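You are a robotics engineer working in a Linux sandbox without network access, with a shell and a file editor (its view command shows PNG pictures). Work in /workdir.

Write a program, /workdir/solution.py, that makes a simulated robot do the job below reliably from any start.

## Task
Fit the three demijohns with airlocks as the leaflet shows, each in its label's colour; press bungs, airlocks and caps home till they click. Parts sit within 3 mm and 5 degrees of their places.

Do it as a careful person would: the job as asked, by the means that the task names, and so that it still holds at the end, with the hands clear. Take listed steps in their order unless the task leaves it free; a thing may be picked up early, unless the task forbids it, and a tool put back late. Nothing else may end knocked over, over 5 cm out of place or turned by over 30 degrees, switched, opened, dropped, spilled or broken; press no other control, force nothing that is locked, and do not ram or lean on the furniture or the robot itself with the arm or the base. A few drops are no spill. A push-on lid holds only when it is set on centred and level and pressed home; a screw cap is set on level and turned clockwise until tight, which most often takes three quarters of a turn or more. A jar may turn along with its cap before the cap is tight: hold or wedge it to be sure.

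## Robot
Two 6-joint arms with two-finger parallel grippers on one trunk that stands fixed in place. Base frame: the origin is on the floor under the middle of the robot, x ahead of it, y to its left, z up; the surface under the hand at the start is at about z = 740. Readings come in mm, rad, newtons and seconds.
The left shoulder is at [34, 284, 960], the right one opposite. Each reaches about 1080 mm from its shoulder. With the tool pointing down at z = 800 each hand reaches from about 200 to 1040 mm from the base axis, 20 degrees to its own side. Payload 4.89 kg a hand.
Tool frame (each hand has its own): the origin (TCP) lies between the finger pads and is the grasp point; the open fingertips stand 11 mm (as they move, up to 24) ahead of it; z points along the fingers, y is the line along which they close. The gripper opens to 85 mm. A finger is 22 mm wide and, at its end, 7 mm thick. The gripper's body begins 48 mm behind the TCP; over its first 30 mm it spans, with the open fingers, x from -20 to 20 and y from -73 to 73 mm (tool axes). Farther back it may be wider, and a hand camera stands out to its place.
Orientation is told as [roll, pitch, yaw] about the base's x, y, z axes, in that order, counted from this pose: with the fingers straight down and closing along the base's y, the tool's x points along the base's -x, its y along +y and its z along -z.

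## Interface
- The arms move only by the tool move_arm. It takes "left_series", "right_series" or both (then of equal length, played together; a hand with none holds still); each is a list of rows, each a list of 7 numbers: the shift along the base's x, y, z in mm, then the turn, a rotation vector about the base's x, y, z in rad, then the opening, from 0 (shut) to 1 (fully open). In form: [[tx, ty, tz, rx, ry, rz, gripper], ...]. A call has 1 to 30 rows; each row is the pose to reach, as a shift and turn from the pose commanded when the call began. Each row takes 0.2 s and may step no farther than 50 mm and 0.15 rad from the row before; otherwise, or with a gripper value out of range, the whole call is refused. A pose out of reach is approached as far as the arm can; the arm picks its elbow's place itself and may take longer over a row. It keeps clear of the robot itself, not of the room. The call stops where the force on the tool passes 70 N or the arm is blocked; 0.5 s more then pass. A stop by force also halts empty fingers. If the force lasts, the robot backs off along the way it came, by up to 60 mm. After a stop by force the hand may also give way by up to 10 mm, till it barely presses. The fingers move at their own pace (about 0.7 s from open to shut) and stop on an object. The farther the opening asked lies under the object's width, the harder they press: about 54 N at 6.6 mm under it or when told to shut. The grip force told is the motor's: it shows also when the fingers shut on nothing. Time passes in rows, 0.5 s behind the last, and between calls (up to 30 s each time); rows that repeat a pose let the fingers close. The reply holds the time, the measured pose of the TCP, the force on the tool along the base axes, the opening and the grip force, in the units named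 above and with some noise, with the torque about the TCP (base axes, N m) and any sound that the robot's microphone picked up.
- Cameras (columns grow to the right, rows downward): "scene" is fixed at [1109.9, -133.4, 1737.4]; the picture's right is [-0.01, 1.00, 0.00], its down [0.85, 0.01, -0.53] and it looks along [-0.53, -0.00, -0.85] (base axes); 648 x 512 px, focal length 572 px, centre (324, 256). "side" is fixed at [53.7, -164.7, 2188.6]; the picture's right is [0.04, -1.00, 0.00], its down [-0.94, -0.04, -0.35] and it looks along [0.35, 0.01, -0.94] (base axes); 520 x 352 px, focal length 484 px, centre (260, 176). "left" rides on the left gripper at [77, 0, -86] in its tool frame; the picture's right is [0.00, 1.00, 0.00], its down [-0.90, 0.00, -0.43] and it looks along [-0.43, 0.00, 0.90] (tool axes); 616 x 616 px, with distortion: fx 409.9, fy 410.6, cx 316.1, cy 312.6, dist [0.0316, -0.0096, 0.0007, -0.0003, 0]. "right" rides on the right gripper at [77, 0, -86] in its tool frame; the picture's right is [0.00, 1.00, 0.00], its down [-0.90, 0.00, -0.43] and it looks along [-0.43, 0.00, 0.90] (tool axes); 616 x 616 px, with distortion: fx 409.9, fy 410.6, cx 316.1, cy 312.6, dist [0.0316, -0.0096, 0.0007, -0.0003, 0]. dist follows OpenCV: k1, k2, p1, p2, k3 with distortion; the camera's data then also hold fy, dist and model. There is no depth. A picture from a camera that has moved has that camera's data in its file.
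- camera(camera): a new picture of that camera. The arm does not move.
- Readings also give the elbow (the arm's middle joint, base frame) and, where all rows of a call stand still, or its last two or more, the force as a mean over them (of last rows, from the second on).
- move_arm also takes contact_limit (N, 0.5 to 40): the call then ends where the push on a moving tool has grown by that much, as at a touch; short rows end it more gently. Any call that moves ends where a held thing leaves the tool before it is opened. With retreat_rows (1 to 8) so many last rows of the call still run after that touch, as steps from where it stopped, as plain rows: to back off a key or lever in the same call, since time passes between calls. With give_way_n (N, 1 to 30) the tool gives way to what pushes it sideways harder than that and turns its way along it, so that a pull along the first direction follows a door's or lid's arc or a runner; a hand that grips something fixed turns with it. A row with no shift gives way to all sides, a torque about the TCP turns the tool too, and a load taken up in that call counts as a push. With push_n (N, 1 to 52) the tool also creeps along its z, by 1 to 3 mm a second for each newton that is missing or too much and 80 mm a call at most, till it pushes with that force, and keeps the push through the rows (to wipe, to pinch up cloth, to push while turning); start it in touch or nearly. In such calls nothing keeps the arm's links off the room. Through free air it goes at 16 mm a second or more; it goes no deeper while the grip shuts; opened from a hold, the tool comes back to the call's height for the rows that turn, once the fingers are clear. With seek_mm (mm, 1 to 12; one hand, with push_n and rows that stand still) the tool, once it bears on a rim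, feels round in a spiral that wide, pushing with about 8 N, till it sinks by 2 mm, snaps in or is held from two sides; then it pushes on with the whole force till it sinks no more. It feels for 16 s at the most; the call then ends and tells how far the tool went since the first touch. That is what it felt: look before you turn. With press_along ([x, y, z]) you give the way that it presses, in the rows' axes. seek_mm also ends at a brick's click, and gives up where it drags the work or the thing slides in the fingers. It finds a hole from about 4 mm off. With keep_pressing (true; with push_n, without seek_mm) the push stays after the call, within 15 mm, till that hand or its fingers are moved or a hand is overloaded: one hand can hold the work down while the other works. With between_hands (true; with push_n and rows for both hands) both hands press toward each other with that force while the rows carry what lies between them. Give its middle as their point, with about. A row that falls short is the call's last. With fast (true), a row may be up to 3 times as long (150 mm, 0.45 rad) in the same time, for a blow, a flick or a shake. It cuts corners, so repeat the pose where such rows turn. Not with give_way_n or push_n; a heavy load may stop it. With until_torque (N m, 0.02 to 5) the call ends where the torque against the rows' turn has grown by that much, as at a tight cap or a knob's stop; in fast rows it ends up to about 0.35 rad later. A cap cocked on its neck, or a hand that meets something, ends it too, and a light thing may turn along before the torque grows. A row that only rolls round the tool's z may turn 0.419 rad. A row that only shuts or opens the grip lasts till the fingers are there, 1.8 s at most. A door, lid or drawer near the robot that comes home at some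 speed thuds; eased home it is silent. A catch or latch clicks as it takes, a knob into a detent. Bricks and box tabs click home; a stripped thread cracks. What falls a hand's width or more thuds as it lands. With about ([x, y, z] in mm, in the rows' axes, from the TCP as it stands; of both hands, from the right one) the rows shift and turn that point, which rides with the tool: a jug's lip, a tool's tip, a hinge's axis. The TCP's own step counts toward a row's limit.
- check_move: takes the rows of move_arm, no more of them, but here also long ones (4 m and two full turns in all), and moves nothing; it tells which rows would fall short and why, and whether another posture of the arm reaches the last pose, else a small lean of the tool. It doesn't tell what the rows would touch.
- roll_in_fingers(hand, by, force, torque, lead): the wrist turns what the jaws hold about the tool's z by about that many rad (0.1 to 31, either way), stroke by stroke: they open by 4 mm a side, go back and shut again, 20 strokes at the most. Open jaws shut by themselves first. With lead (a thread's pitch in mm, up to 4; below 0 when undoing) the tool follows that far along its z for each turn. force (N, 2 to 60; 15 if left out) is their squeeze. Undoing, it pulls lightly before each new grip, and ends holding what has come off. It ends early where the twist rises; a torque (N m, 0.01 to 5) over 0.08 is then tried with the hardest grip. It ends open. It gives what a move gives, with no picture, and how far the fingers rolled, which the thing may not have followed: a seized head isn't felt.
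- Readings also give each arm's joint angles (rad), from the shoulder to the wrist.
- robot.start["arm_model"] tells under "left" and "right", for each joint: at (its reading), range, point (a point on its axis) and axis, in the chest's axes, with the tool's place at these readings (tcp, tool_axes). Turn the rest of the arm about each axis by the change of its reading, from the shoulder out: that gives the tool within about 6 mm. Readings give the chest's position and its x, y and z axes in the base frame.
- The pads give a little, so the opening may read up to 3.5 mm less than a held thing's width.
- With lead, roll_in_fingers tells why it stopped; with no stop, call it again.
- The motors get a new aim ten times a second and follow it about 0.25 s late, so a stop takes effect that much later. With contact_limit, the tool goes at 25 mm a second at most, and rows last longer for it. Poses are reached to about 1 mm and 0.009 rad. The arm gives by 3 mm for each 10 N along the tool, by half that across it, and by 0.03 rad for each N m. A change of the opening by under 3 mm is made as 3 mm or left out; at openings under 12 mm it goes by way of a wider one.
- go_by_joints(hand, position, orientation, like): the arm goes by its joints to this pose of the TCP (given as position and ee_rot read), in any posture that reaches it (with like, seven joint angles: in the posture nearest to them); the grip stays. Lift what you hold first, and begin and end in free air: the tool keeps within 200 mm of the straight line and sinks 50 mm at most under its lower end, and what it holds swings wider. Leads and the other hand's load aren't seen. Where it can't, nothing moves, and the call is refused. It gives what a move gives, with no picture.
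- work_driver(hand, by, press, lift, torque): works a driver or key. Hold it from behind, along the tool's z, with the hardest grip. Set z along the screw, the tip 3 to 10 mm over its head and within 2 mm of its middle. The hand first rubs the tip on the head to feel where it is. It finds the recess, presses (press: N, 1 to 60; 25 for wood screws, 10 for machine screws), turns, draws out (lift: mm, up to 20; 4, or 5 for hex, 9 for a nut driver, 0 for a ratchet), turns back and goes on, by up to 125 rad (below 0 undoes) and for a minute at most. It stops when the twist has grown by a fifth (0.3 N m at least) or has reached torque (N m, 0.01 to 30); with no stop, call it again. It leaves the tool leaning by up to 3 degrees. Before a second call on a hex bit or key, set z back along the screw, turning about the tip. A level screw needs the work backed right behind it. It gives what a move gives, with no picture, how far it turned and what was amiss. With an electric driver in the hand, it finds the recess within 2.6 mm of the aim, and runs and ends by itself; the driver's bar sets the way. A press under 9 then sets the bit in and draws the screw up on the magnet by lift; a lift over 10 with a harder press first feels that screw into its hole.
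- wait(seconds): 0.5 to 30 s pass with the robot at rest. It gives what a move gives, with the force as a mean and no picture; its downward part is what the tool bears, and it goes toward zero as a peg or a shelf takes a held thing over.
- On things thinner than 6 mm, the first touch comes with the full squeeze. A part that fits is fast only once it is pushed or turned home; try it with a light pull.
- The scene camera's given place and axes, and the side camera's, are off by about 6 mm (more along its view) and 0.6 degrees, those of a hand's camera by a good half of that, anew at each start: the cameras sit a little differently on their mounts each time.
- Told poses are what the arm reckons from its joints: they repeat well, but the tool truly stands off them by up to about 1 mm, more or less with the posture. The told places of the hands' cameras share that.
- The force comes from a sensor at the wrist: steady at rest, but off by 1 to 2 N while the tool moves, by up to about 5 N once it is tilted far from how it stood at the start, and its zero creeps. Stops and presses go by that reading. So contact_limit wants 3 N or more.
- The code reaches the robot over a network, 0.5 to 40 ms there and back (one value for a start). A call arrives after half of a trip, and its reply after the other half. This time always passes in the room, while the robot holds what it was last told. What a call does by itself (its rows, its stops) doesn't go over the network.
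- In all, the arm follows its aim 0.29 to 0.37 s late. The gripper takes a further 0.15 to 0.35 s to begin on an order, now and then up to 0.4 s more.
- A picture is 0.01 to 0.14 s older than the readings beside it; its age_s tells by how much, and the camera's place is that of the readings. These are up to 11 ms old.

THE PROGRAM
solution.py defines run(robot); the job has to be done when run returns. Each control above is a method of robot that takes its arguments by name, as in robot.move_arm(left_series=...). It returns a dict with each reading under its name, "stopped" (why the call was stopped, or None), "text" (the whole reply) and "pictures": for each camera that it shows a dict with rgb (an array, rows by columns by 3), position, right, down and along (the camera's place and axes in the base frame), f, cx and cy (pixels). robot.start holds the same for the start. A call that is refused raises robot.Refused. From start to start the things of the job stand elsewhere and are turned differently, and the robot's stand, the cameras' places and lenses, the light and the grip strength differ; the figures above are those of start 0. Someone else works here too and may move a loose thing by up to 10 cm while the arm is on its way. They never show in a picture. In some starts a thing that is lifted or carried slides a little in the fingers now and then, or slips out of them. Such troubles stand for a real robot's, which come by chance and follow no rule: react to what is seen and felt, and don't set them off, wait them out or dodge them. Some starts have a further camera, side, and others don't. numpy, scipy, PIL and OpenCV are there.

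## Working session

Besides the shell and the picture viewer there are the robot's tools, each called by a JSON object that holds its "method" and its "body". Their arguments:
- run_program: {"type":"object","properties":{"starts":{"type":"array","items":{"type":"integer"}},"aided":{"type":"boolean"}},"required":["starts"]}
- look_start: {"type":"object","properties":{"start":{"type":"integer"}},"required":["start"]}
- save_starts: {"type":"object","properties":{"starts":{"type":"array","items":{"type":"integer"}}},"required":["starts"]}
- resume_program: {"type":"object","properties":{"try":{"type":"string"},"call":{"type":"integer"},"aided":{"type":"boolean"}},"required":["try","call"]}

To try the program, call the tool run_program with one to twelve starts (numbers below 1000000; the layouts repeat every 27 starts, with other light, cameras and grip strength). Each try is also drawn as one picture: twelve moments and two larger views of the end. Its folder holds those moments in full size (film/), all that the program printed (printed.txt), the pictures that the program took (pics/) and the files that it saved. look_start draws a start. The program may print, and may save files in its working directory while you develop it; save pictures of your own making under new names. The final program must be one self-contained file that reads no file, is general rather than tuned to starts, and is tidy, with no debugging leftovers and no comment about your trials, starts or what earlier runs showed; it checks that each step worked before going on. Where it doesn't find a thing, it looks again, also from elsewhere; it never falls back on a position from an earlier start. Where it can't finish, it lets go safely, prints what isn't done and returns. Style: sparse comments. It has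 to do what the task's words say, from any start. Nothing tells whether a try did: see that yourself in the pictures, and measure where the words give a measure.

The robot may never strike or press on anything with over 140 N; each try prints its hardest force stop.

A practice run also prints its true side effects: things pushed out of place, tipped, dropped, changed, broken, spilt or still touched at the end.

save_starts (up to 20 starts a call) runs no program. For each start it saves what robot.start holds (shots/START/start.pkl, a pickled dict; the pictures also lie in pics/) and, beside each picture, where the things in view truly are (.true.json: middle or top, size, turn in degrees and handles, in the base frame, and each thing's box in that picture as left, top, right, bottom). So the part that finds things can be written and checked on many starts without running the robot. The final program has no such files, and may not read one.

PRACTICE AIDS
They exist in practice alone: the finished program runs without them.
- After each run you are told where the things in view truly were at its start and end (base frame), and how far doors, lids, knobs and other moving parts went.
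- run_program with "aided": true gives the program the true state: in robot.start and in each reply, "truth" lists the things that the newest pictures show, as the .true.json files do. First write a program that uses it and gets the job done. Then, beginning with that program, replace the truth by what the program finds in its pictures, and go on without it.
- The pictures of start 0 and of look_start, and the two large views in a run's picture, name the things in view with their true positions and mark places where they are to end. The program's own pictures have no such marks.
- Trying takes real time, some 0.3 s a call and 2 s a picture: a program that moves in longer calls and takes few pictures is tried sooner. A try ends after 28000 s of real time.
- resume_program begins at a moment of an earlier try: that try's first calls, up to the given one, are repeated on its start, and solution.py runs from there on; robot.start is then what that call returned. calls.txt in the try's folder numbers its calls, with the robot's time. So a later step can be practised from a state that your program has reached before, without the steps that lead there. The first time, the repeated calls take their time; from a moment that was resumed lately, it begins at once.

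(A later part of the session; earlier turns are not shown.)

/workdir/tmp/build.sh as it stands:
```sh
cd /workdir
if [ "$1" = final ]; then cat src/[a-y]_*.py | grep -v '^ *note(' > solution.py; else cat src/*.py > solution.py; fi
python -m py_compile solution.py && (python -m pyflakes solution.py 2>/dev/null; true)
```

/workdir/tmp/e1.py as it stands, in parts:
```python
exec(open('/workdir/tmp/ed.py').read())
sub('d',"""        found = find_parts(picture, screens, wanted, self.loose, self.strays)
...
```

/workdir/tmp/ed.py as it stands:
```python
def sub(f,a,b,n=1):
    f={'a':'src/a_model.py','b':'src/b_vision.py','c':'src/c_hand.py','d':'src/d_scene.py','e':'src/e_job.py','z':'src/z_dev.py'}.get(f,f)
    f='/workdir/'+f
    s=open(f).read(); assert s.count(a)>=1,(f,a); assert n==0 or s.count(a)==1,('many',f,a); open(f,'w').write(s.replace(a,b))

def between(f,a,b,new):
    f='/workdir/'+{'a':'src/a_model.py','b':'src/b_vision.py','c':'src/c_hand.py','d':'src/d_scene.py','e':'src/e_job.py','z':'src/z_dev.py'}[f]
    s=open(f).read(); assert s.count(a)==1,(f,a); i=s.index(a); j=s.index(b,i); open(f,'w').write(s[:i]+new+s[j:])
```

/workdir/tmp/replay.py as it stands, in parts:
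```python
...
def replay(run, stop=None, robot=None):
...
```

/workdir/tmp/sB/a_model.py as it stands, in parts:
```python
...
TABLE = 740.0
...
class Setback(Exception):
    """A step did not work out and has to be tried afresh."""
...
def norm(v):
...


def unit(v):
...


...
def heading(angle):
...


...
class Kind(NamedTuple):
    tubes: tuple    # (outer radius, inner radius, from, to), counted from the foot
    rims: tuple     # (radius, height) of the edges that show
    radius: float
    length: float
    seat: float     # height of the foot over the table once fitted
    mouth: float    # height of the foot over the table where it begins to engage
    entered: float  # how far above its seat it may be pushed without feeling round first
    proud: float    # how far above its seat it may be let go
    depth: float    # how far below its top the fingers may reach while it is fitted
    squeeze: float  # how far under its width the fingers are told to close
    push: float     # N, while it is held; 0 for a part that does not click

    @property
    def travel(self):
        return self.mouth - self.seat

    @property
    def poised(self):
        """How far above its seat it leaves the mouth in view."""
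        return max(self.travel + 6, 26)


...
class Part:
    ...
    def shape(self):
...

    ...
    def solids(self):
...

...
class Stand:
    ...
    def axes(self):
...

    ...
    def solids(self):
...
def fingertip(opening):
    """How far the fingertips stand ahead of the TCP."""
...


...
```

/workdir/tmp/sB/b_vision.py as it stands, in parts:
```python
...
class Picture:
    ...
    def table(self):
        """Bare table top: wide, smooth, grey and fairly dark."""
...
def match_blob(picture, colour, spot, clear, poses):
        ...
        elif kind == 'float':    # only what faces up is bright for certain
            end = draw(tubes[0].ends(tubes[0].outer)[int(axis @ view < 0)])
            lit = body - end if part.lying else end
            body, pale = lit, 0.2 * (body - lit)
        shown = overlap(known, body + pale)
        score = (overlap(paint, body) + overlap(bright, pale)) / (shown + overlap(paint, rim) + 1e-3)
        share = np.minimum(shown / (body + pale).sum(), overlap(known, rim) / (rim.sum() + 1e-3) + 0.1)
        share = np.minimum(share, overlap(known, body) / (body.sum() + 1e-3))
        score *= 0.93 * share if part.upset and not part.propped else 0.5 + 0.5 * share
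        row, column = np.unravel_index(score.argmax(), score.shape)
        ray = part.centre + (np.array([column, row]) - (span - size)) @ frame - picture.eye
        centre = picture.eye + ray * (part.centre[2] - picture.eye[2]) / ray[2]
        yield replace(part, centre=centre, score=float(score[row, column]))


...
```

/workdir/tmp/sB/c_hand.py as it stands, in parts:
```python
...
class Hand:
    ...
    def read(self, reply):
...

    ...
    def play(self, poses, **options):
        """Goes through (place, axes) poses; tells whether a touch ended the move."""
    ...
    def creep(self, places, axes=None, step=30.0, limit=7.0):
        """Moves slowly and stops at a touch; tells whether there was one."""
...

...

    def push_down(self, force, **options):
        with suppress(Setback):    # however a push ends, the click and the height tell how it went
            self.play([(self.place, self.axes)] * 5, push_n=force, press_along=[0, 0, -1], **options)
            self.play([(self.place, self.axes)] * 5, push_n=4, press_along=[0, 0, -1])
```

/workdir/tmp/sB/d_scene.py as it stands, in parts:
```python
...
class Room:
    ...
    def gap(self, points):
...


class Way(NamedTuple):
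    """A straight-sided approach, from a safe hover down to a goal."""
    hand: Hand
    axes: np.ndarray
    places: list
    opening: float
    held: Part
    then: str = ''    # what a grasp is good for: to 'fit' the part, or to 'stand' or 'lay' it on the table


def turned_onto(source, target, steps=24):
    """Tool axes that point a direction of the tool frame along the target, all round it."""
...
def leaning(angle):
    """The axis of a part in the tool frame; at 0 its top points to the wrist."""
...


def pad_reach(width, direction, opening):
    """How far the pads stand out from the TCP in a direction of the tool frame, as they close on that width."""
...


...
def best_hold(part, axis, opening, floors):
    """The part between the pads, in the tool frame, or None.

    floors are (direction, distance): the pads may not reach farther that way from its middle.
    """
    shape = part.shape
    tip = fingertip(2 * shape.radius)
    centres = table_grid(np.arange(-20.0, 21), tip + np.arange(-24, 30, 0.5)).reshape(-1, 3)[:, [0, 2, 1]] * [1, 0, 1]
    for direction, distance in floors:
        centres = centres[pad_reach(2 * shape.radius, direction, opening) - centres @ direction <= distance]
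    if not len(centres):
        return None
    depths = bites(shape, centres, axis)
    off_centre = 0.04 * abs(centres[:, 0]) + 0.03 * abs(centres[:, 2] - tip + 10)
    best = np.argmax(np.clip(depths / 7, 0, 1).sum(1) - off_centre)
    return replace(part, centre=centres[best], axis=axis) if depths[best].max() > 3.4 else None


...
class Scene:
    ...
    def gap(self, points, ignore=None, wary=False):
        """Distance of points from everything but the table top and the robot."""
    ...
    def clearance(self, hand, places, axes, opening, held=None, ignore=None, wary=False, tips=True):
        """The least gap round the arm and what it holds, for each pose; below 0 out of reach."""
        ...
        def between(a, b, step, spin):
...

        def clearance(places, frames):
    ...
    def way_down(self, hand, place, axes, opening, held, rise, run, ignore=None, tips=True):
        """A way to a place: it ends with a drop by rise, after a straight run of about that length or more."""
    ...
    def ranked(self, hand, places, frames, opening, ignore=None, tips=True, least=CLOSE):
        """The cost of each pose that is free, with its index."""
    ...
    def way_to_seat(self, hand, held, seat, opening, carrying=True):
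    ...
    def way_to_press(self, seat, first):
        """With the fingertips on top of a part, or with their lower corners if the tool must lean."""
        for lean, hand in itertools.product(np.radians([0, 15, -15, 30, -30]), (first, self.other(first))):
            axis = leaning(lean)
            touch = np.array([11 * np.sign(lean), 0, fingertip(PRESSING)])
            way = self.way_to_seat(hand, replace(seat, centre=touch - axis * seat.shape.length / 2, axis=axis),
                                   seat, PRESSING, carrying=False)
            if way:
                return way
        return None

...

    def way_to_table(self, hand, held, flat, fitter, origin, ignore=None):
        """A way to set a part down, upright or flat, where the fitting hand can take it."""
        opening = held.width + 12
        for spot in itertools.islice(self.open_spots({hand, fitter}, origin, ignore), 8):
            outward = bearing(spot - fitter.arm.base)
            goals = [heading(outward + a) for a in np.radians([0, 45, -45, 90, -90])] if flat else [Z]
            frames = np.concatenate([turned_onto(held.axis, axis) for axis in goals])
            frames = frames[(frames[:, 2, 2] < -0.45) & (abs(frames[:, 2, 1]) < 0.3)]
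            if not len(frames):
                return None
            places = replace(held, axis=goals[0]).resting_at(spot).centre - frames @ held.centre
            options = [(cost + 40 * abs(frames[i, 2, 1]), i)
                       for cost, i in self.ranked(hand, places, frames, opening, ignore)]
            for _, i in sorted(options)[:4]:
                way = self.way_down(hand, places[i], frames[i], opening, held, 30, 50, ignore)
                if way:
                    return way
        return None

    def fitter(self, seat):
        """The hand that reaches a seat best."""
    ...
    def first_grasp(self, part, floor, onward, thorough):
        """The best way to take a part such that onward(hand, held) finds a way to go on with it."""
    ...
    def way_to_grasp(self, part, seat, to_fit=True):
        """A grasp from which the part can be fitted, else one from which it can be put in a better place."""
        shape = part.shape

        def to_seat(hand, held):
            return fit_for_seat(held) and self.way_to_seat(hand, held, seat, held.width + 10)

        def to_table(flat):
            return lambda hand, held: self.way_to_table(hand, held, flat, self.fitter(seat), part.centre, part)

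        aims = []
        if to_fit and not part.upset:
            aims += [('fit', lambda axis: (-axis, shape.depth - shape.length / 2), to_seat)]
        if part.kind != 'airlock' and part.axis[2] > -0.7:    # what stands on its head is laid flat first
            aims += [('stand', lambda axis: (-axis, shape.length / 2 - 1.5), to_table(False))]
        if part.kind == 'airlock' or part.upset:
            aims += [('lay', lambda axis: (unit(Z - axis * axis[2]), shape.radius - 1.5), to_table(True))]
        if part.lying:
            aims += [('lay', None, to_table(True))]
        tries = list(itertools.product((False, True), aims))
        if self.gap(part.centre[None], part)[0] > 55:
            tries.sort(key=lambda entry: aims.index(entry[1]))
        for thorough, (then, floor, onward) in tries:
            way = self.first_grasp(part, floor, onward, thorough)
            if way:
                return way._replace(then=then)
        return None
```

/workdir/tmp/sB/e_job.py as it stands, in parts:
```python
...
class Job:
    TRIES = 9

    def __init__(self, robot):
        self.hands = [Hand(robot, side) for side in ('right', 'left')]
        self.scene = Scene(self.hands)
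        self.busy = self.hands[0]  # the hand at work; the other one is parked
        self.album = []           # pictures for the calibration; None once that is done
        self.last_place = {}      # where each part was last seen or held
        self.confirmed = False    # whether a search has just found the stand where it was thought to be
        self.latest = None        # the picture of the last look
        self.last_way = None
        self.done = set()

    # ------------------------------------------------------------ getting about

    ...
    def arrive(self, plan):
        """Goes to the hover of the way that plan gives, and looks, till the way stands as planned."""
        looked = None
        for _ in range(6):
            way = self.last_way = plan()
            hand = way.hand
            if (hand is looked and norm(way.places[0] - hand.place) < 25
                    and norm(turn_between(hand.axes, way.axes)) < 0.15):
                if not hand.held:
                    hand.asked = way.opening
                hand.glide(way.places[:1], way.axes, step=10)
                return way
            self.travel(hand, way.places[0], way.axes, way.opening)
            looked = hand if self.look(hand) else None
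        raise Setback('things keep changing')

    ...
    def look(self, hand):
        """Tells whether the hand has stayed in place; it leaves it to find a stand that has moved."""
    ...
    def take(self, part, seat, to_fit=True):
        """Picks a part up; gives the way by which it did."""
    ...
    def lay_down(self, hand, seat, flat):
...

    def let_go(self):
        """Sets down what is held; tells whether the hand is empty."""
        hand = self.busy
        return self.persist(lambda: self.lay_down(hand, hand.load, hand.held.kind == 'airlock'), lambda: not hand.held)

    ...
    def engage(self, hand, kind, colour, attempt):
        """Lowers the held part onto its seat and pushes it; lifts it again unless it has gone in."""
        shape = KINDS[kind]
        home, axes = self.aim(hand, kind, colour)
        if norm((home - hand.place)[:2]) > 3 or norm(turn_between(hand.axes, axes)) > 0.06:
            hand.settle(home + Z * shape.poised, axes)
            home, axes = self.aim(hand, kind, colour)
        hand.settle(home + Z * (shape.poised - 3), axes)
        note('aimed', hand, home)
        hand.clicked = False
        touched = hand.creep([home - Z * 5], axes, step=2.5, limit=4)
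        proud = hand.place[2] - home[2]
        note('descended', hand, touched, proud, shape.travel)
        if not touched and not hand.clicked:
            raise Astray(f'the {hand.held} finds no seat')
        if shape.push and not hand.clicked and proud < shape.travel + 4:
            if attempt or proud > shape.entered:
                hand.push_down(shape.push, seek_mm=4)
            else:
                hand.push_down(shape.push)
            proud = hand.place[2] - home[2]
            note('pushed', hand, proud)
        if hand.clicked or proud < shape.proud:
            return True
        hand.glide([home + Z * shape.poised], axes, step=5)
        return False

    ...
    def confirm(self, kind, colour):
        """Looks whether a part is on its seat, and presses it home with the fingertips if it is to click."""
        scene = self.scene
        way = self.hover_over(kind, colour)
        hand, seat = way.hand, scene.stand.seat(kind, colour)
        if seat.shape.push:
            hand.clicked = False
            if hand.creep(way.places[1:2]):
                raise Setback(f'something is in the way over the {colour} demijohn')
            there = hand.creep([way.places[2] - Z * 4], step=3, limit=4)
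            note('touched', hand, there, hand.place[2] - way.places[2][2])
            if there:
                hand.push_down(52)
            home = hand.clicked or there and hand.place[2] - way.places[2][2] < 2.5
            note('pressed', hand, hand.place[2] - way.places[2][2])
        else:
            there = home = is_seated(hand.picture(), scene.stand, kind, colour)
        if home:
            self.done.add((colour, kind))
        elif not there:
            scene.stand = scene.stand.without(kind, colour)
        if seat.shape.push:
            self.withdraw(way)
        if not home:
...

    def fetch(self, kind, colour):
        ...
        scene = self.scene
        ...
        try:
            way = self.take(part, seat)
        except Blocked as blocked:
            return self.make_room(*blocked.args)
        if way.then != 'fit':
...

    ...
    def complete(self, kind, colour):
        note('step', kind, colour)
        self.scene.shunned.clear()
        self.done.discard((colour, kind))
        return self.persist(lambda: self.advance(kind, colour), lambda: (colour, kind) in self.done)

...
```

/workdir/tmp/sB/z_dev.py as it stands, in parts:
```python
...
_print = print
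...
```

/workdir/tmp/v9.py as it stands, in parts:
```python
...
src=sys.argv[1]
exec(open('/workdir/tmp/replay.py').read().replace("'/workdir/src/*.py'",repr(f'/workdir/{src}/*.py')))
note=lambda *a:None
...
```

```bash
cd /workdir; python - <<'E'
exec(open('/workdir/tmp/ed.py').read())
sub('a',"""    @property
    def poised(self):""","""    @property
    def rim(self):
        \"\"\"The height of the face that the fingertips press on.\"\"\"
        return max(high for outer, _, _, high in self.tubes if outer > self.radius / 2)

    @property
    def poised(self):""")
sub('d',"""            way = self.way_to_seat(hand, replace(seat, centre=touch - axis * seat.shape.length / 2, axis=axis),
                                   seat, PRESSING, carrying=False)
""","""            centre = touch - axis * (seat.shape.rim - seat.shape.length / 2)
            way = self.way_to_seat(hand, replace(seat, centre=centre, axis=axis), seat, PRESSING, carrying=False)
""")
sub('c',"""    def push_down(self, force, **options):
        with suppress(Setback):    # however a push ends, the click and the height tell how it went
            self.play([(self.place, self.axes)] * 5, push_n=force, press_along=[0, 0, -1], **options)
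""","""    def push_down(self, forces, **options):
        \"\"\"Pushes with one force after the other till there is a click, and eases off.\"\"\"
        with suppress(Setback):    # however a push ends, the click and the height tell how it went
            for force in itertools.takewhile(lambda _: not self.clicked, forces):
                self.play([(self.place, self.axes)] * 5, push_n=force, press_along=[0, 0, -1], **options)
""")
sub('e',"""        if shape.push and not hand.clicked and proud < shape.travel + 4:
            if attempt or proud > shape.entered:
                hand.push_down(shape.push, seek_mm=4)
            else:
                hand.push_down(shape.push)
""","""        if not hand.clicked and proud < shape.travel + 4 and (shape.push or proud > shape.proud):
            feel_round = {'seek_mm': 4} if attempt or proud > shape.entered else {}
            hand.push_down([shape.push or 8], **feel_round)
""")
sub('e',"hand.push_down(52)","hand.push_down([20, 32, 43, 52])")
sub('e','''        """Goes to the hover of the way that plan gives, and looks, till the way stands as planned."""
        looked = None
''','''        """Goes to the hover of the way that plan gives and looks, till the way stands, or after three looks."""
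        looked, looks = None, 0
''')
sub('e',"""            looked = hand if self.look(hand) else None
""","""            if looks == 3:
                return way
            looked = hand if self.look(hand) else None
            looks += bool(looked)
""")
sub('e',"raise Setback('things keep changing')","raise Setback('the stand keeps moving')")
E
sleep 420; cat tmp/oB.txt
```

```text
(no output)
```

```bash
cd /workdir; sleep 200; cat tmp/oB.txt; diff <(cut -d' ' -f1-20 tmp/v9_tmp_sA.txt | sed 's/ [0-9]\.[0-9]*//g') <(sed 's/ [0-9]\.[0-9]*//g' tmp/v9_tmp_sB.txt) | grep '^[<>]' | head -50
```

```text
tmp/sB {'wrong': 6, 'extra': 19, 'good': 87, 'none': 14} 107 650s
< 21:13 p90 bell float tilt 90 good float EXTRA
< 21:13 p91 bell float tilt 90 good float EXTRA
< 21:13 p142 bell float tilt 90 good float EXTRA
> 21:13 p90 bell float tilt 90 wrong float EXTRA
> 21:13 p91 bell float tilt 90 wrong float
> 21:13 p142 bell float tilt 90 wrong float EXTRA
< 21:14 p92 bell float tilt 90 good float
> 21:14 p92 bell float tilt 90 good float EXTRA
< 21:15 p101 bell float tilt 90 good float EXTRA
> 21:15 p101 bell float tilt 90 good float EXTRA EXTRA EXTRA
< 21:23 p39 blue bung tilt 64 wrong bung
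> 21:23 p39 blue bung tilt 64 good bung
< 21:24 p76 bell float tilt 90 good float
> 21:24 p76 bell float tilt 90 wrong float
< 21:24 p78 bell float tilt 90 none 
> 21:24 p78 bell float tilt 90 good float EXTRA
< 21:24 p96 bell float tilt 90 good float
> 21:24 p96 bell float tilt 90 good float EXTRA
< 22:13 p89 bell float tilt 140 wrong float
< 22:13 p90 bell float tilt 90 good float EXTRA
> 22:13 p89 bell float tilt 140 good float
> 22:13 p90 bell float tilt 90 good float EXTRA EXTRA EXTRA EXTRA
< 22:14 p150 bell float tilt 180 good float
> 22:14 p150 bell float tilt 180 good float EXTRA
< 22:25 p79 bell float tilt 90 good float
> 22:25 p79 bell float tilt 90 good float EXTRA
< 23:106 p51 red bung tilt 149 wrong airlock
> 23:106 p51 red bung tilt 149 good bung
< 23:106 p60 red bung tilt 149 wrong bung
> 23:106 p60 red bung tilt 149 good bung
< 23:106 p62 red bung tilt 149 wrong bung
> 23:106 p62 red bung tilt 149 good bung
< 23:106 p64 red bung tilt 149 wrong bung
< 23:106 p65 red bung tilt 149 none 
> 23:106 p64 red bung tilt 149 good bung
> 23:106 p65 red bung tilt 149 good bung
```

```bash
cd /workdir; python - <<'E'
exec(open('/workdir/tmp/ed.py').read())
sub('b',"""        score *= 0.93 * share if part.upset and not part.propped else 0.5 + 0.5 * share
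""","""        unlikely = part.upset and (kind == 'float' or not part.propped)
        score *= 0.93 * share if unlikely else 0.5 + 0.5 * share
""")
E
bash tmp/build.sh; python tmp/f1.py 3 | tail -2; python - <<'E'
exec(open('/workdir/tmp/replay.py').read())
note=lambda *a:None
print=_print
# can the inverted bung of 23:106 be taken?
j=replay('23:106',stop=174)
sc=j.scene; sc.loose=[p for p in sc.loose if str(p)!='red bung']
for c,ax in (([794,-38.4,761.7],[-.51,.01,-.86]),([793.6,-51.3,763],[-.55,0,-.83])):
    p=Part('bung','red',np.array(c,float),unit(np.array(ax)),propped=True); sc.loose.append(p); t=time.time()
    w=sc.way_to_grasp(p,sc.stand.seat('bung','red')); _print(w and (w.hand.side,w.then,w.places,w.axes[:,2],w.held.centre,w.held.axis),time.time()-t); sc.loose.pop()
E
```

```text
3 [ 770. -240.] r0/33 r15/18 l15/39 r0/21 r0/15 r0/53 r0/21 Sr15/24 r15/39 r0/53 r0/60 r15/19 r0/42 r15/17 r0/42 7
Trying again: the red bung is not in the fingers
Trying again: there is no free grasp of the red bung
Trying again: there is no free grasp of the red bung
end
None 3.720848798751831
None 3.602680206298828
```

```bash
cd /workdir; python - <<'E'
exec(open('/workdir/tmp/ed.py').read())
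sub('d',"""    then: str = ''    # what a grasp is good for: to 'fit' the part, or to 'stand' or 'lay' it on the table""",
"""    then: str = ''    # what a grasp is good for: to 'fit' the part, or to 'stand', 'lay' or 'upend' it on the table""")
sub('d','''    def way_to_table(self, hand, held, flat, fitter, origin, ignore=None):
        """A way to set a part down, upright or flat, where the fitting hand can take it."""''','''    def way_to_table(self, hand, held, rest, fitter, origin, ignore=None):
        """A way to 'stand', 'lay' or 'upend' a part where the fitting hand can take it."""''')
sub('d',"""            goals = [heading(outward + a) for a in np.radians([0, 45, -45, 90, -90])] if flat else [Z]
""","""            level = [heading(outward + a) for a in np.radians([0, 45, -45, 90, -90])]
            goals = {'stand': [Z], 'lay': level, 'upend': [-Z]}[rest]
""")
between('d',"        def to_table(flat):","        return None\n" if False else "        for thorough, (then, floor, onward) in tries:","""        def to_table(rest):
            return lambda hand, held: self.way_to_table(hand, held, rest, self.fitter(seat), part.centre, part)

        in_the_open = self.gap(part.centre[None], part)[0] > 55
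        aims = []
        if to_fit and not part.upset:
            aims += [('fit', lambda axis: (-axis, shape.depth - shape.length / 2))]
        if part.kind != 'airlock' and part.axis[2] > -0.7:    # what stands on its head is laid flat first
            aims += [('stand', lambda axis: (-axis, shape.length / 2 - 1.5))]
        if part.kind == 'airlock' or part.upset:
            aims += [('lay', lambda axis: (unit(Z - axis * axis[2]), shape.radius - 1.5))]
        if part.lying:
            aims += [('lay', None)]
        if part.axis[2] < -0.3 and not in_the_open:
            aims += [('upend', lambda axis: (axis, shape.length / 2 - 1.5))]
        tries = list(itertools.product((False, True), aims))
        if in_the_open:
            tries.sort(key=lambda entry: aims.index(entry[1]))
""")
E
grep -n "for thorough, (then" -B3 -A6 src/d_scene.py; grep -n "lay_down\|way_to_table" src/*.py tmp/f*.py
```

```text
463-        tries = list(itertools.product((False, True), aims))
464-        if in_the_open:
465-            tries.sort(key=lambda entry: aims.index(entry[1]))
466:        for thorough, (then, floor, onward) in tries:
467-            way = self.first_grasp(part, floor, onward, thorough)
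468-            if way:
469-                return way._replace(then=then)
470-        return None
src/d_scene.py:378:    def way_to_table(self, hand, held, rest, fitter, origin, ignore=None):
src/d_scene.py:449:            return lambda hand, held: self.way_to_table(hand, held, rest, self.fitter(seat), part.centre, part)
src/e_job.py:324:    def lay_down(self, hand, seat, flat):
src/e_job.py:327:                way = self.scene.way_to_table(hand, hand.held, goal, self.scene.fitter(seat), hand.place)
src/e_job.py:347:        self.lay_down(way.hand, seat, way.then == 'lay')
src/e_job.py:382:        return self.persist(lambda: self.lay_down(hand, hand.load, hand.held.kind == 'airlock'), lambda: not hand.held)
src/e_job.py:522:            self.lay_down(way.hand, seat, way.then == 'lay')
src/e_job.py:534:                self.lay_down(hand, seat, kind == 'airlock')
```

```bash
cd /workdir; python - <<'E'
exec(open('/workdir/tmp/ed.py').read())
sub('d',"""        for thorough, (then, floor, onward) in tries:
            way = self.first_grasp(part, floor, onward, thorough)
""","""        for thorough, (then, floor) in tries:
            way = self.first_grasp(part, floor, to_seat if then == 'fit' else to_table(then), thorough)
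""")
sub('e',"""    def lay_down(self, hand, seat, flat):
        def plan():
            for goal in (flat, True):
""","""    def lay_down(self, hand, seat, rest=None):
        usual = 'lay' if seat.kind == 'airlock' else 'stand'

        def plan():
            for goal in dict.fromkeys([rest or usual, 'lay', 'upend']):
""")
s=open('/workdir/src/e_job.py').read()
s=s.replace("self.lay_down(way.hand, seat, way.then == 'lay')","self.lay_down(way.hand, seat, way.then)").replace("self.lay_down(hand, hand.load, hand.held.kind == 'airlock')","self.lay_down(hand, hand.load)").replace("self.lay_down(hand, seat, kind == 'airlock')","self.lay_down(hand, seat)")
open('/workdir/src/e_job.py','w').write(s)
E
cat > tmp/g1.py <<'E'
exec(open('/workdir/tmp/replay.py').read())
note=lambda *a:None
print=lambda *a:None
j=replay('23:106',stop=174)
sc=j.scene; sc.loose=[p for p in sc.loose if str(p)!='red bung']
for c,ax in (([794,-38.4,761.7],[-.51,.01,-.86]),([793.6,-51.3,763],[-.55,0,-.83]),([793.6,-130,762],[-.52,0,-.85]),([793.6,-190,762],[-.52,0,-.85]),([646,-190,762],[.52,0,-.85]),([646,-130,762],[.52,0,-.85]),([720,9,762],[0,-.52,-.85]),([800,-70,754],[0,0,-1]),([600,-100,754],[0,0,-1])):
    p=Part('bung','red',np.array(c,float),unit(np.array(ax)),propped=True); sc.loose.append(p); t=time.time()
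    w=sc.way_to_grasp(p,sc.stand.seat('bung','red')); _print(c,w and (w.hand.side,w.then,w.axes[:,2]*10,w.held.centre,w.held.axis*10),round(time.time()-t)); sc.loose.pop()
E
python tmp/g1.py
```

```text
Traceback (most recent call last):
  File "/workdir/tmp/g1.py", line 4, in <module>
    j=replay('23:106',stop=174)
  File "<string>", line 38, in replay
  File "/workdir/src/e_job.py", line 588, in work
    colours = [colour for colour in colours if self.complete(kind, colour)]
                                               ~~~~~~~~~~~~~^^^^^^^^^^^^^^
  File "/workdir/src/e_job.py", line 579, in complete
    return self.persist(lambda: self.advance(kind, colour), lambda: (colour, kind) in self.done)
           ~~~~~~~~~~~~^^^^^^^^^^^^^^^^^^^^^^^^^^^^^^^^^^^^^^^^^^^^^^^^^^^^^^^^^^^^^^^^^^^^^^^^^
  File "/workdir/src/e_job.py", line 569, in persist
    step()
    ~~~~^^
  File "/workdir/src/e_job.py", line 579, in <lambda>
    return self.persist(lambda: self.advance(kind, colour), lambda: (colour, kind) in self.done)
                                ~~~~~~~~~~~~^^^^^^^^^^^^^^
  File "/workdir/src/e_job.py", line 534, in advance
    self.insert(hand, kind, colour)
    ~~~~~~~~~~~^^^^^^^^^^^^^^^^^^^^
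  File "/workdir/src/e_job.py", line 419, in insert
    if self.engage(hand, kind, colour, attempt):
       ~~~~~~~~~~~^^^^^^^^^^^^^^^^^^^^^^^^^^^^^
  File "/workdir/src/e_job.py", line 443, in engage
    touched = hand.creep([home - Z * 5], axes, step=2.5, limit=4)
  File "/workdir/src/c_hand.py", line 85, in creep
    return self.play(self.straight(places, axes, step), contact_limit=limit)
           ~~~~~~~~~^^^^^^^^^^^^^^^^^^^^^^^^^^^^^^^^^^^^^^^^^^^^^^^^^^^^^^^^
  File "/workdir/src/c_hand.py", line 49, in play
    reply = self.robot.move_arm(**{f'{self.side}_series': np.array(rows).tolist()}, **options)
  File "/workdir/src/z_dev.py", line 34, in move_arm
    if extra: s.say('   .', ' | '.join(extra)[:230])
              ~~~~~^^^^^^^^^^^^^^^^^^^^^^^^^^^^^^^^^
  File "/workdir/src/z_dev.py", line 13, in say
    print(f'[{s.calls} p{s.pics} {s.clock:.0f}s]', *a, file=s.log, flush=True)
    ~~~~~^^^^^^^^^^^^^^^^^^^^^^^^^^^^^^^^^^^^^^^^^^^^^^^^^^^^^^^^^^^^^^^^^^^^^
TypeError: <lambda>() got an unexpected keyword argument 'file'
```

```bash
cd /workdir; sed -i 's/print=lambda \*a:None/print=lambda *a,**k:None/' tmp/g1.py; python tmp/g1.py
```

```text
end
[794, -38.4, 761.7] None 9
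[793.6, -51.3, 763] None 9
[793.6, -130, 762] ('right', 'upend', array([-2.83,  0.  , -9.59]), array([-2.  ,  0.  , 12.44]), array([-2.59,  0.  ,  9.66])) 2
[793.6, -190, 762] None 11
[646, -190, 762] None 14
[646, -130, 762] ('right', 'upend', array([ 5.22,  0.  , -8.53]), array([ 0.  ,  0.  , 17.94]), array([-0.,  0., 10.])) 2
[720, 9, 762] None 12
[800, -70, 754] None 11
[600, -100, 754] ('left', 'lay', array([ 2.5 , -4.33, -8.66]), array([ 3.  ,  0.  , 13.44]), array([5.  , 0.  , 8.66])) 1
```

```bash
cd /workdir; cat tmp/f2.py; cat >> src/d_scene.py <<'E'

    def way_to_nudge(self, part):
        """A way to the side of a part, and the place to which the shut fingers then push it along the table."""
        corners = np.concatenate([tube.corners() for tube in part.solids()]) - part.centre
        frames = np.concatenate([turned_onto(leaning(lean), Z) for lean in np.radians([0, 20, -20, 40, -40])])
        lowest = np.array([pad_reach(0, -axes[2], 0) for axes in frames])
        courses = [heading(self.stand.yaw + angle) for angle in np.arange(24) * np.pi / 12]
        space = [self.gap(part.centre + np.outer(np.arange(0, 61, 10), course), part) for course in courses]
        for i in sorted(range(len(courses)), key=lambda i: -min(space[i][-1], 80)):
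            if space[i].min() < space[i][0] - 8:
                continue
            behind = -(corners @ courses[i]).min()
            for hand, height in itertools.product(self.hands, (4, 14)[:1 + (np.ptp(corners[:, 2]) > 20)]):
                places = part.centre - (behind + 18) * courses[i] - fingertip(0) * frames[:, :, 2]
                places[:, 2] = TABLE + height + lowest
                for _, j in self.ranked(hand, places, frames, 0)[:12]:
                    sweep = places[j] + np.outer(np.arange(10, 61, 10), courses[i])
                    rise = sweep[-1] + np.outer([0, 30, 60], -frames[j, :, 2])
                    if self.clearance(hand, np.vstack([sweep, rise]), frames[j], 0, ignore=part).min() > self.CLOSE:
                        way = self.way_down(hand, places[j], frames[j], 0, None, 35, 70)
                        if way:
                            return way, sweep[-1]
        return None
E
cat >> tmp/g1.py <<'E'
    sc.loose.append(p); t=time.time(); n=sc.way_to_nudge(p); sc.loose.pop()
    _print('     nudge', n and (n[0].hand.side,n[0].axes[:,2]*10,n[1]-n[0].places[-1]),round(time.time()-t))
E
sed -i 's/w=sc.way_to_grasp(p,sc.stand.seat(.bung.,.red.));/w=None;/' tmp/g1.py; python tmp/g1.py
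```

```text
# coverage of grasps for fallen parts: f2.py kind start...
__name__='x'
exec(open('/workdir/tmp/f1.py').read())
kind=sys.argv[1]
for n in map(int,sys.argv[2:]):
    sc=setup(n); c=sc.stand.centre; i=STEPS.index(kind)
    sc.stand=sc.stand.with_parts([(col,k) for col in COLOURS for k in STEPS[:i]]+[(col,kind) for col in sc.stand.colours[:2]])
    seat=sc.stand.seat(kind,sc.stand.colours[2]); r=KINDS[kind].radius; rng=np.random.default_rng(n); out=[]; t0=time.time()
    def pose(h): return {'float':heading(h),'airlock':heading(h),'bung':unit(heading(h)+Z*.48),'collar':Z,'cap':Z}[kind]
    cases=[('front',-60-r-1,y,s*np.pi/2) for y,s in((-120,1),(-50,-1),(130,1))]+[('back',60+r+1,y,s*np.pi/2) for y,s in((-120,1),(-50,-1),(0,1),(130,1))]
    cases+=[('end',0,185+r+1,0),('end',-20,-185-r-1,np.pi),('wood',21-r-1,-330,np.pi/2),('wood',79+r+1,-330,np.pi/2),('leaf',235-r-1,-100,np.pi/2),('leaf',235-r-1,80,-np.pi/2)]
    cases+=[(f'b{x}',x,rng.uniform(-150,150),rng.uniform(0,6.3)) for x in (100,100,125,125,160,160)]+[('wall',-100,-640+r+1,0),('far',450-r-1,330,np.pi/2),('near',-400,rng.uniform(-200,200),1)]
    for name,x,y,h in cases:
        part=replace(seat,axis=pose(h)).resting_at(c+[x,y,0]); sc.loose=[part]
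        w=sc.way_to_grasp(part,seat)
        out.append(name+':'+(w.then[0].upper()+'e'*w.held.endwise+desc(sc,w,part) if w else '---'))
    print(kind,n,c[:2],' '.join(out),round(time.time()-t0),flush=True)
end
[794, -38.4, 761.7] None 0
     nudge ('left', array([-3.21, -5.57, -7.66]), array([ 29.95, -51.99,   0.  ])) 6
[793.6, -51.3, 763] None 0
     nudge ('left', array([-3.21, -5.57, -7.66]), array([ 29.95, -51.99,   0.  ])) 6
[793.6, -130, 762] None 0
     nudge ('right', array([-4.55,  4.55, -7.66]), array([ 0.05, 60.  ,  0.  ])) 8
[793.6, -190, 762] None 0
     nudge ('right', array([-3.3 ,  0.89, -9.4 ]), array([15.58, 57.94,  0.  ])) 6
[646, -190, 762] None 0
     nudge None 10
[646, -130, 762] None 0
     nudge ('right', array([ 4.55, -4.55, -7.66]), array([ -0.05, -60.  ,   0.  ])) 5
[720, 9, 762] None 0
     nudge ('right', array([ 1.66, -6.21, -7.66]), array([60.  , -0.05,  0.  ])) 9
[800, -70, 754] None 0
     nudge ('left', array([-3.21, -5.57, -7.66]), array([ 15.48, -57.97,   0.  ])) 8
[600, -100, 754] None 0
     nudge ('right', array([ 2.42, -2.42, -9.4 ]), array([-42.47, -42.39,   0.  ])) 0
```

```bash
cd /workdir; python - <<'E'
exec(open('/workdir/tmp/ed.py').read())
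s=open('/workdir/src/d_scene.py').read()
s=s[:s.index('    def way_to_nudge')]+'''    def way_to_nudge(self, part):
        """A way for the shut fingers to the side of a part, and on along the table to push it into more room."""
        corners = np.concatenate([tube.corners() for tube in part.solids()]) - part.centre
        frames = np.concatenate([turned_onto(leaning(lean), Z) for lean in np.radians([0, 20, -20, 40, -40])])
        lowest = np.array([pad_reach(0, -axes[2], 0) for axes in frames])
        heights = [4] + [14] * bool(np.ptp(corners[:, 2]) > 20)
        sweeps = [np.outer(np.arange(0, 61, 10), heading(self.stand.yaw + a)) for a in np.arange(24) * np.pi / 12]
        options = [(self.gap(part.centre + sweep, part), sweep) for sweep in sweeps]
        options = sorted((o for o in options if o[0].min() > o[0][0] - 8), key=lambda o: -min(o[0][-1], 80))
        for (_, sweep), hand, height in itertools.product(options, self.hands, heights):
            course = unit(sweep[-1])
            places = part.centre + ((corners @ course).min() - 18) * course - fingertip(0) * frames[:, :, 2]
            places[:, 2] = TABLE + height + lowest
            for _, i in self.ranked(hand, places, frames, 0)[:40]:
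                path = places[i] + np.vstack([sweep, sweep[-1] - np.outer([30, 60], frames[i, :, 2])])
                if self.clearance(hand, path, frames[i], 0, ignore=part).min() > self.CLOSE:
                    way = self.way_down(hand, places[i], frames[i], 0, None, 35, 70)
                    if way:
                        return way._replace(places=way.places + [places[i] + sweep[-1]])
        return None
'''
open('/workdir/src/d_scene.py','w').write(s)
sub('e',"TRIES = 9","TRIES = 12")
sub('e',"""        self.last_way = None
        self.done = set()
""","""        self.last_way = None
        self.tried = []           # places at which the part now wanted has been gone for
        self.done = set()
""")
sub('e',"""    def let_go(self):""",'''    def nudge(self, part):
        """Pushes a part that can't be taken as it lies a little way off, if there is a way to do so."""
        scene, way = self.scene, self.scene.way_to_nudge(part)
        if way:
            note('nudge', part, way.places, way.axes[:, 2])
            self.travel(way.hand, way.places[0], way.axes, 0)
            if not way.hand.creep(way.places[1:3]):
                way.hand.creep(way.places[3:], step=10, limit=10)
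            scene.loose.remove(part)
            scene.strays.add(str(part))
            raise Setback(f'the {part} had to be pushed aside')

    def let_go(self):''')
sub('e',"""        try:
            way = self.take(part, seat)
        except Blocked as blocked:""","""        if sum(norm(part.centre - place) < 25 for place in self.tried) > 2:
            self.tried.clear()
            self.nudge(part)
        self.tried.append(part.centre)
        try:
            way = self.take(part, seat)
        except Blocked as blocked:""")
sub('e',"""        self.scene.shunned.clear()
""","""        self.scene.shunned.clear()
        self.tried.clear()
""")
E
sed -i 's/n and (n\[0\].hand.side,n\[0\].axes\[:,2\]\*10,n\[1\]-n\[0\].places\[-1\])/n and (n.hand.side,n.axes[:,2]*10,n.places[3]-n.places[2])/' tmp/g1.py; python tmp/g1.py | grep nudge
sed -i "s/out.append(name+':'+(w.then\[0\].upper()+'e'\*w.held.endwise+desc(sc,w,part) if w else '---'))/out.append(name+':'+(w.then[0].upper()+'e'*w.held.endwise if w else 'NUDGE' if sc.way_to_nudge(part) else '---'))/" tmp/f2.py; OMP_NUM_THREADS=1 timeout 400 python tmp/f2.py bung 3 19
```

```text
     nudge ('left', array([-3.21, -5.57, -7.66]), array([ 29.95, -51.99,   0.  ])) 7
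     nudge ('left', array([-3.21, -5.57, -7.66]), array([ 29.95, -51.99,   0.  ])) 7
     nudge ('right', array([-4.55,  4.55, -7.66]), array([ 0.05, 60.  ,  0.  ])) 9
     nudge ('right', array([-3.3 ,  0.89, -9.4 ]), array([15.58, 57.94,  0.  ])) 7
     nudge None 12
     nudge ('right', array([ 4.55, -4.55, -7.66]), array([ -0.05, -60.  ,   0.  ])) 5
     nudge ('right', array([ 1.66, -6.21, -7.66]), array([60.  , -0.05,  0.  ])) 10
     nudge ('left', array([-3.21, -5.57, -7.66]), array([ 15.48, -57.97,   0.  ])) 9
     nudge ('right', array([ 2.42, -2.42, -9.4 ]), array([-42.47, -42.39,   0.  ])) 0
bung 3 [ 770. -240.] front:Le front:S front:Le back:Le back:NUDGE back:Le back:--- end:Le end:NUDGE wood:Le wood:Le leaf:L leaf:S b100:S b100:L b125:S b125:S b160:S b160:S wall:--- far:--- near:S 44
bung 19 [ 820. -190.] front:Le front:S front:Le back:--- back:--- back:--- back:--- end:Le end:NUDGE wood:Le wood:NUDGE leaf:L leaf:--- b100:S b100:S b125:S b125:NUDGE b160:L b160:S wall:--- far:--- near:S 58
```

```bash
cd /workdir; bash tmp/build.sh; python tmp/f1.py 3 19 | tail -2
```

```text
3 [ 770. -240.] r0/33 r15/18 l15/39 r0/21 r0/15 r0/53 r0/21 Sr15/24 r15/39 r0/53 r0/60 r15/19 r0/42 r15/17 r0/42 6
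19 [ 820. -190.] r0/41 r15/12 l15/39 Sl30/33 r0/29 r0/31 r15/39 r15/39 l15/36 Sl45/20 r0/16 r15/24 r15/30 r0/42 r15/40 8
```

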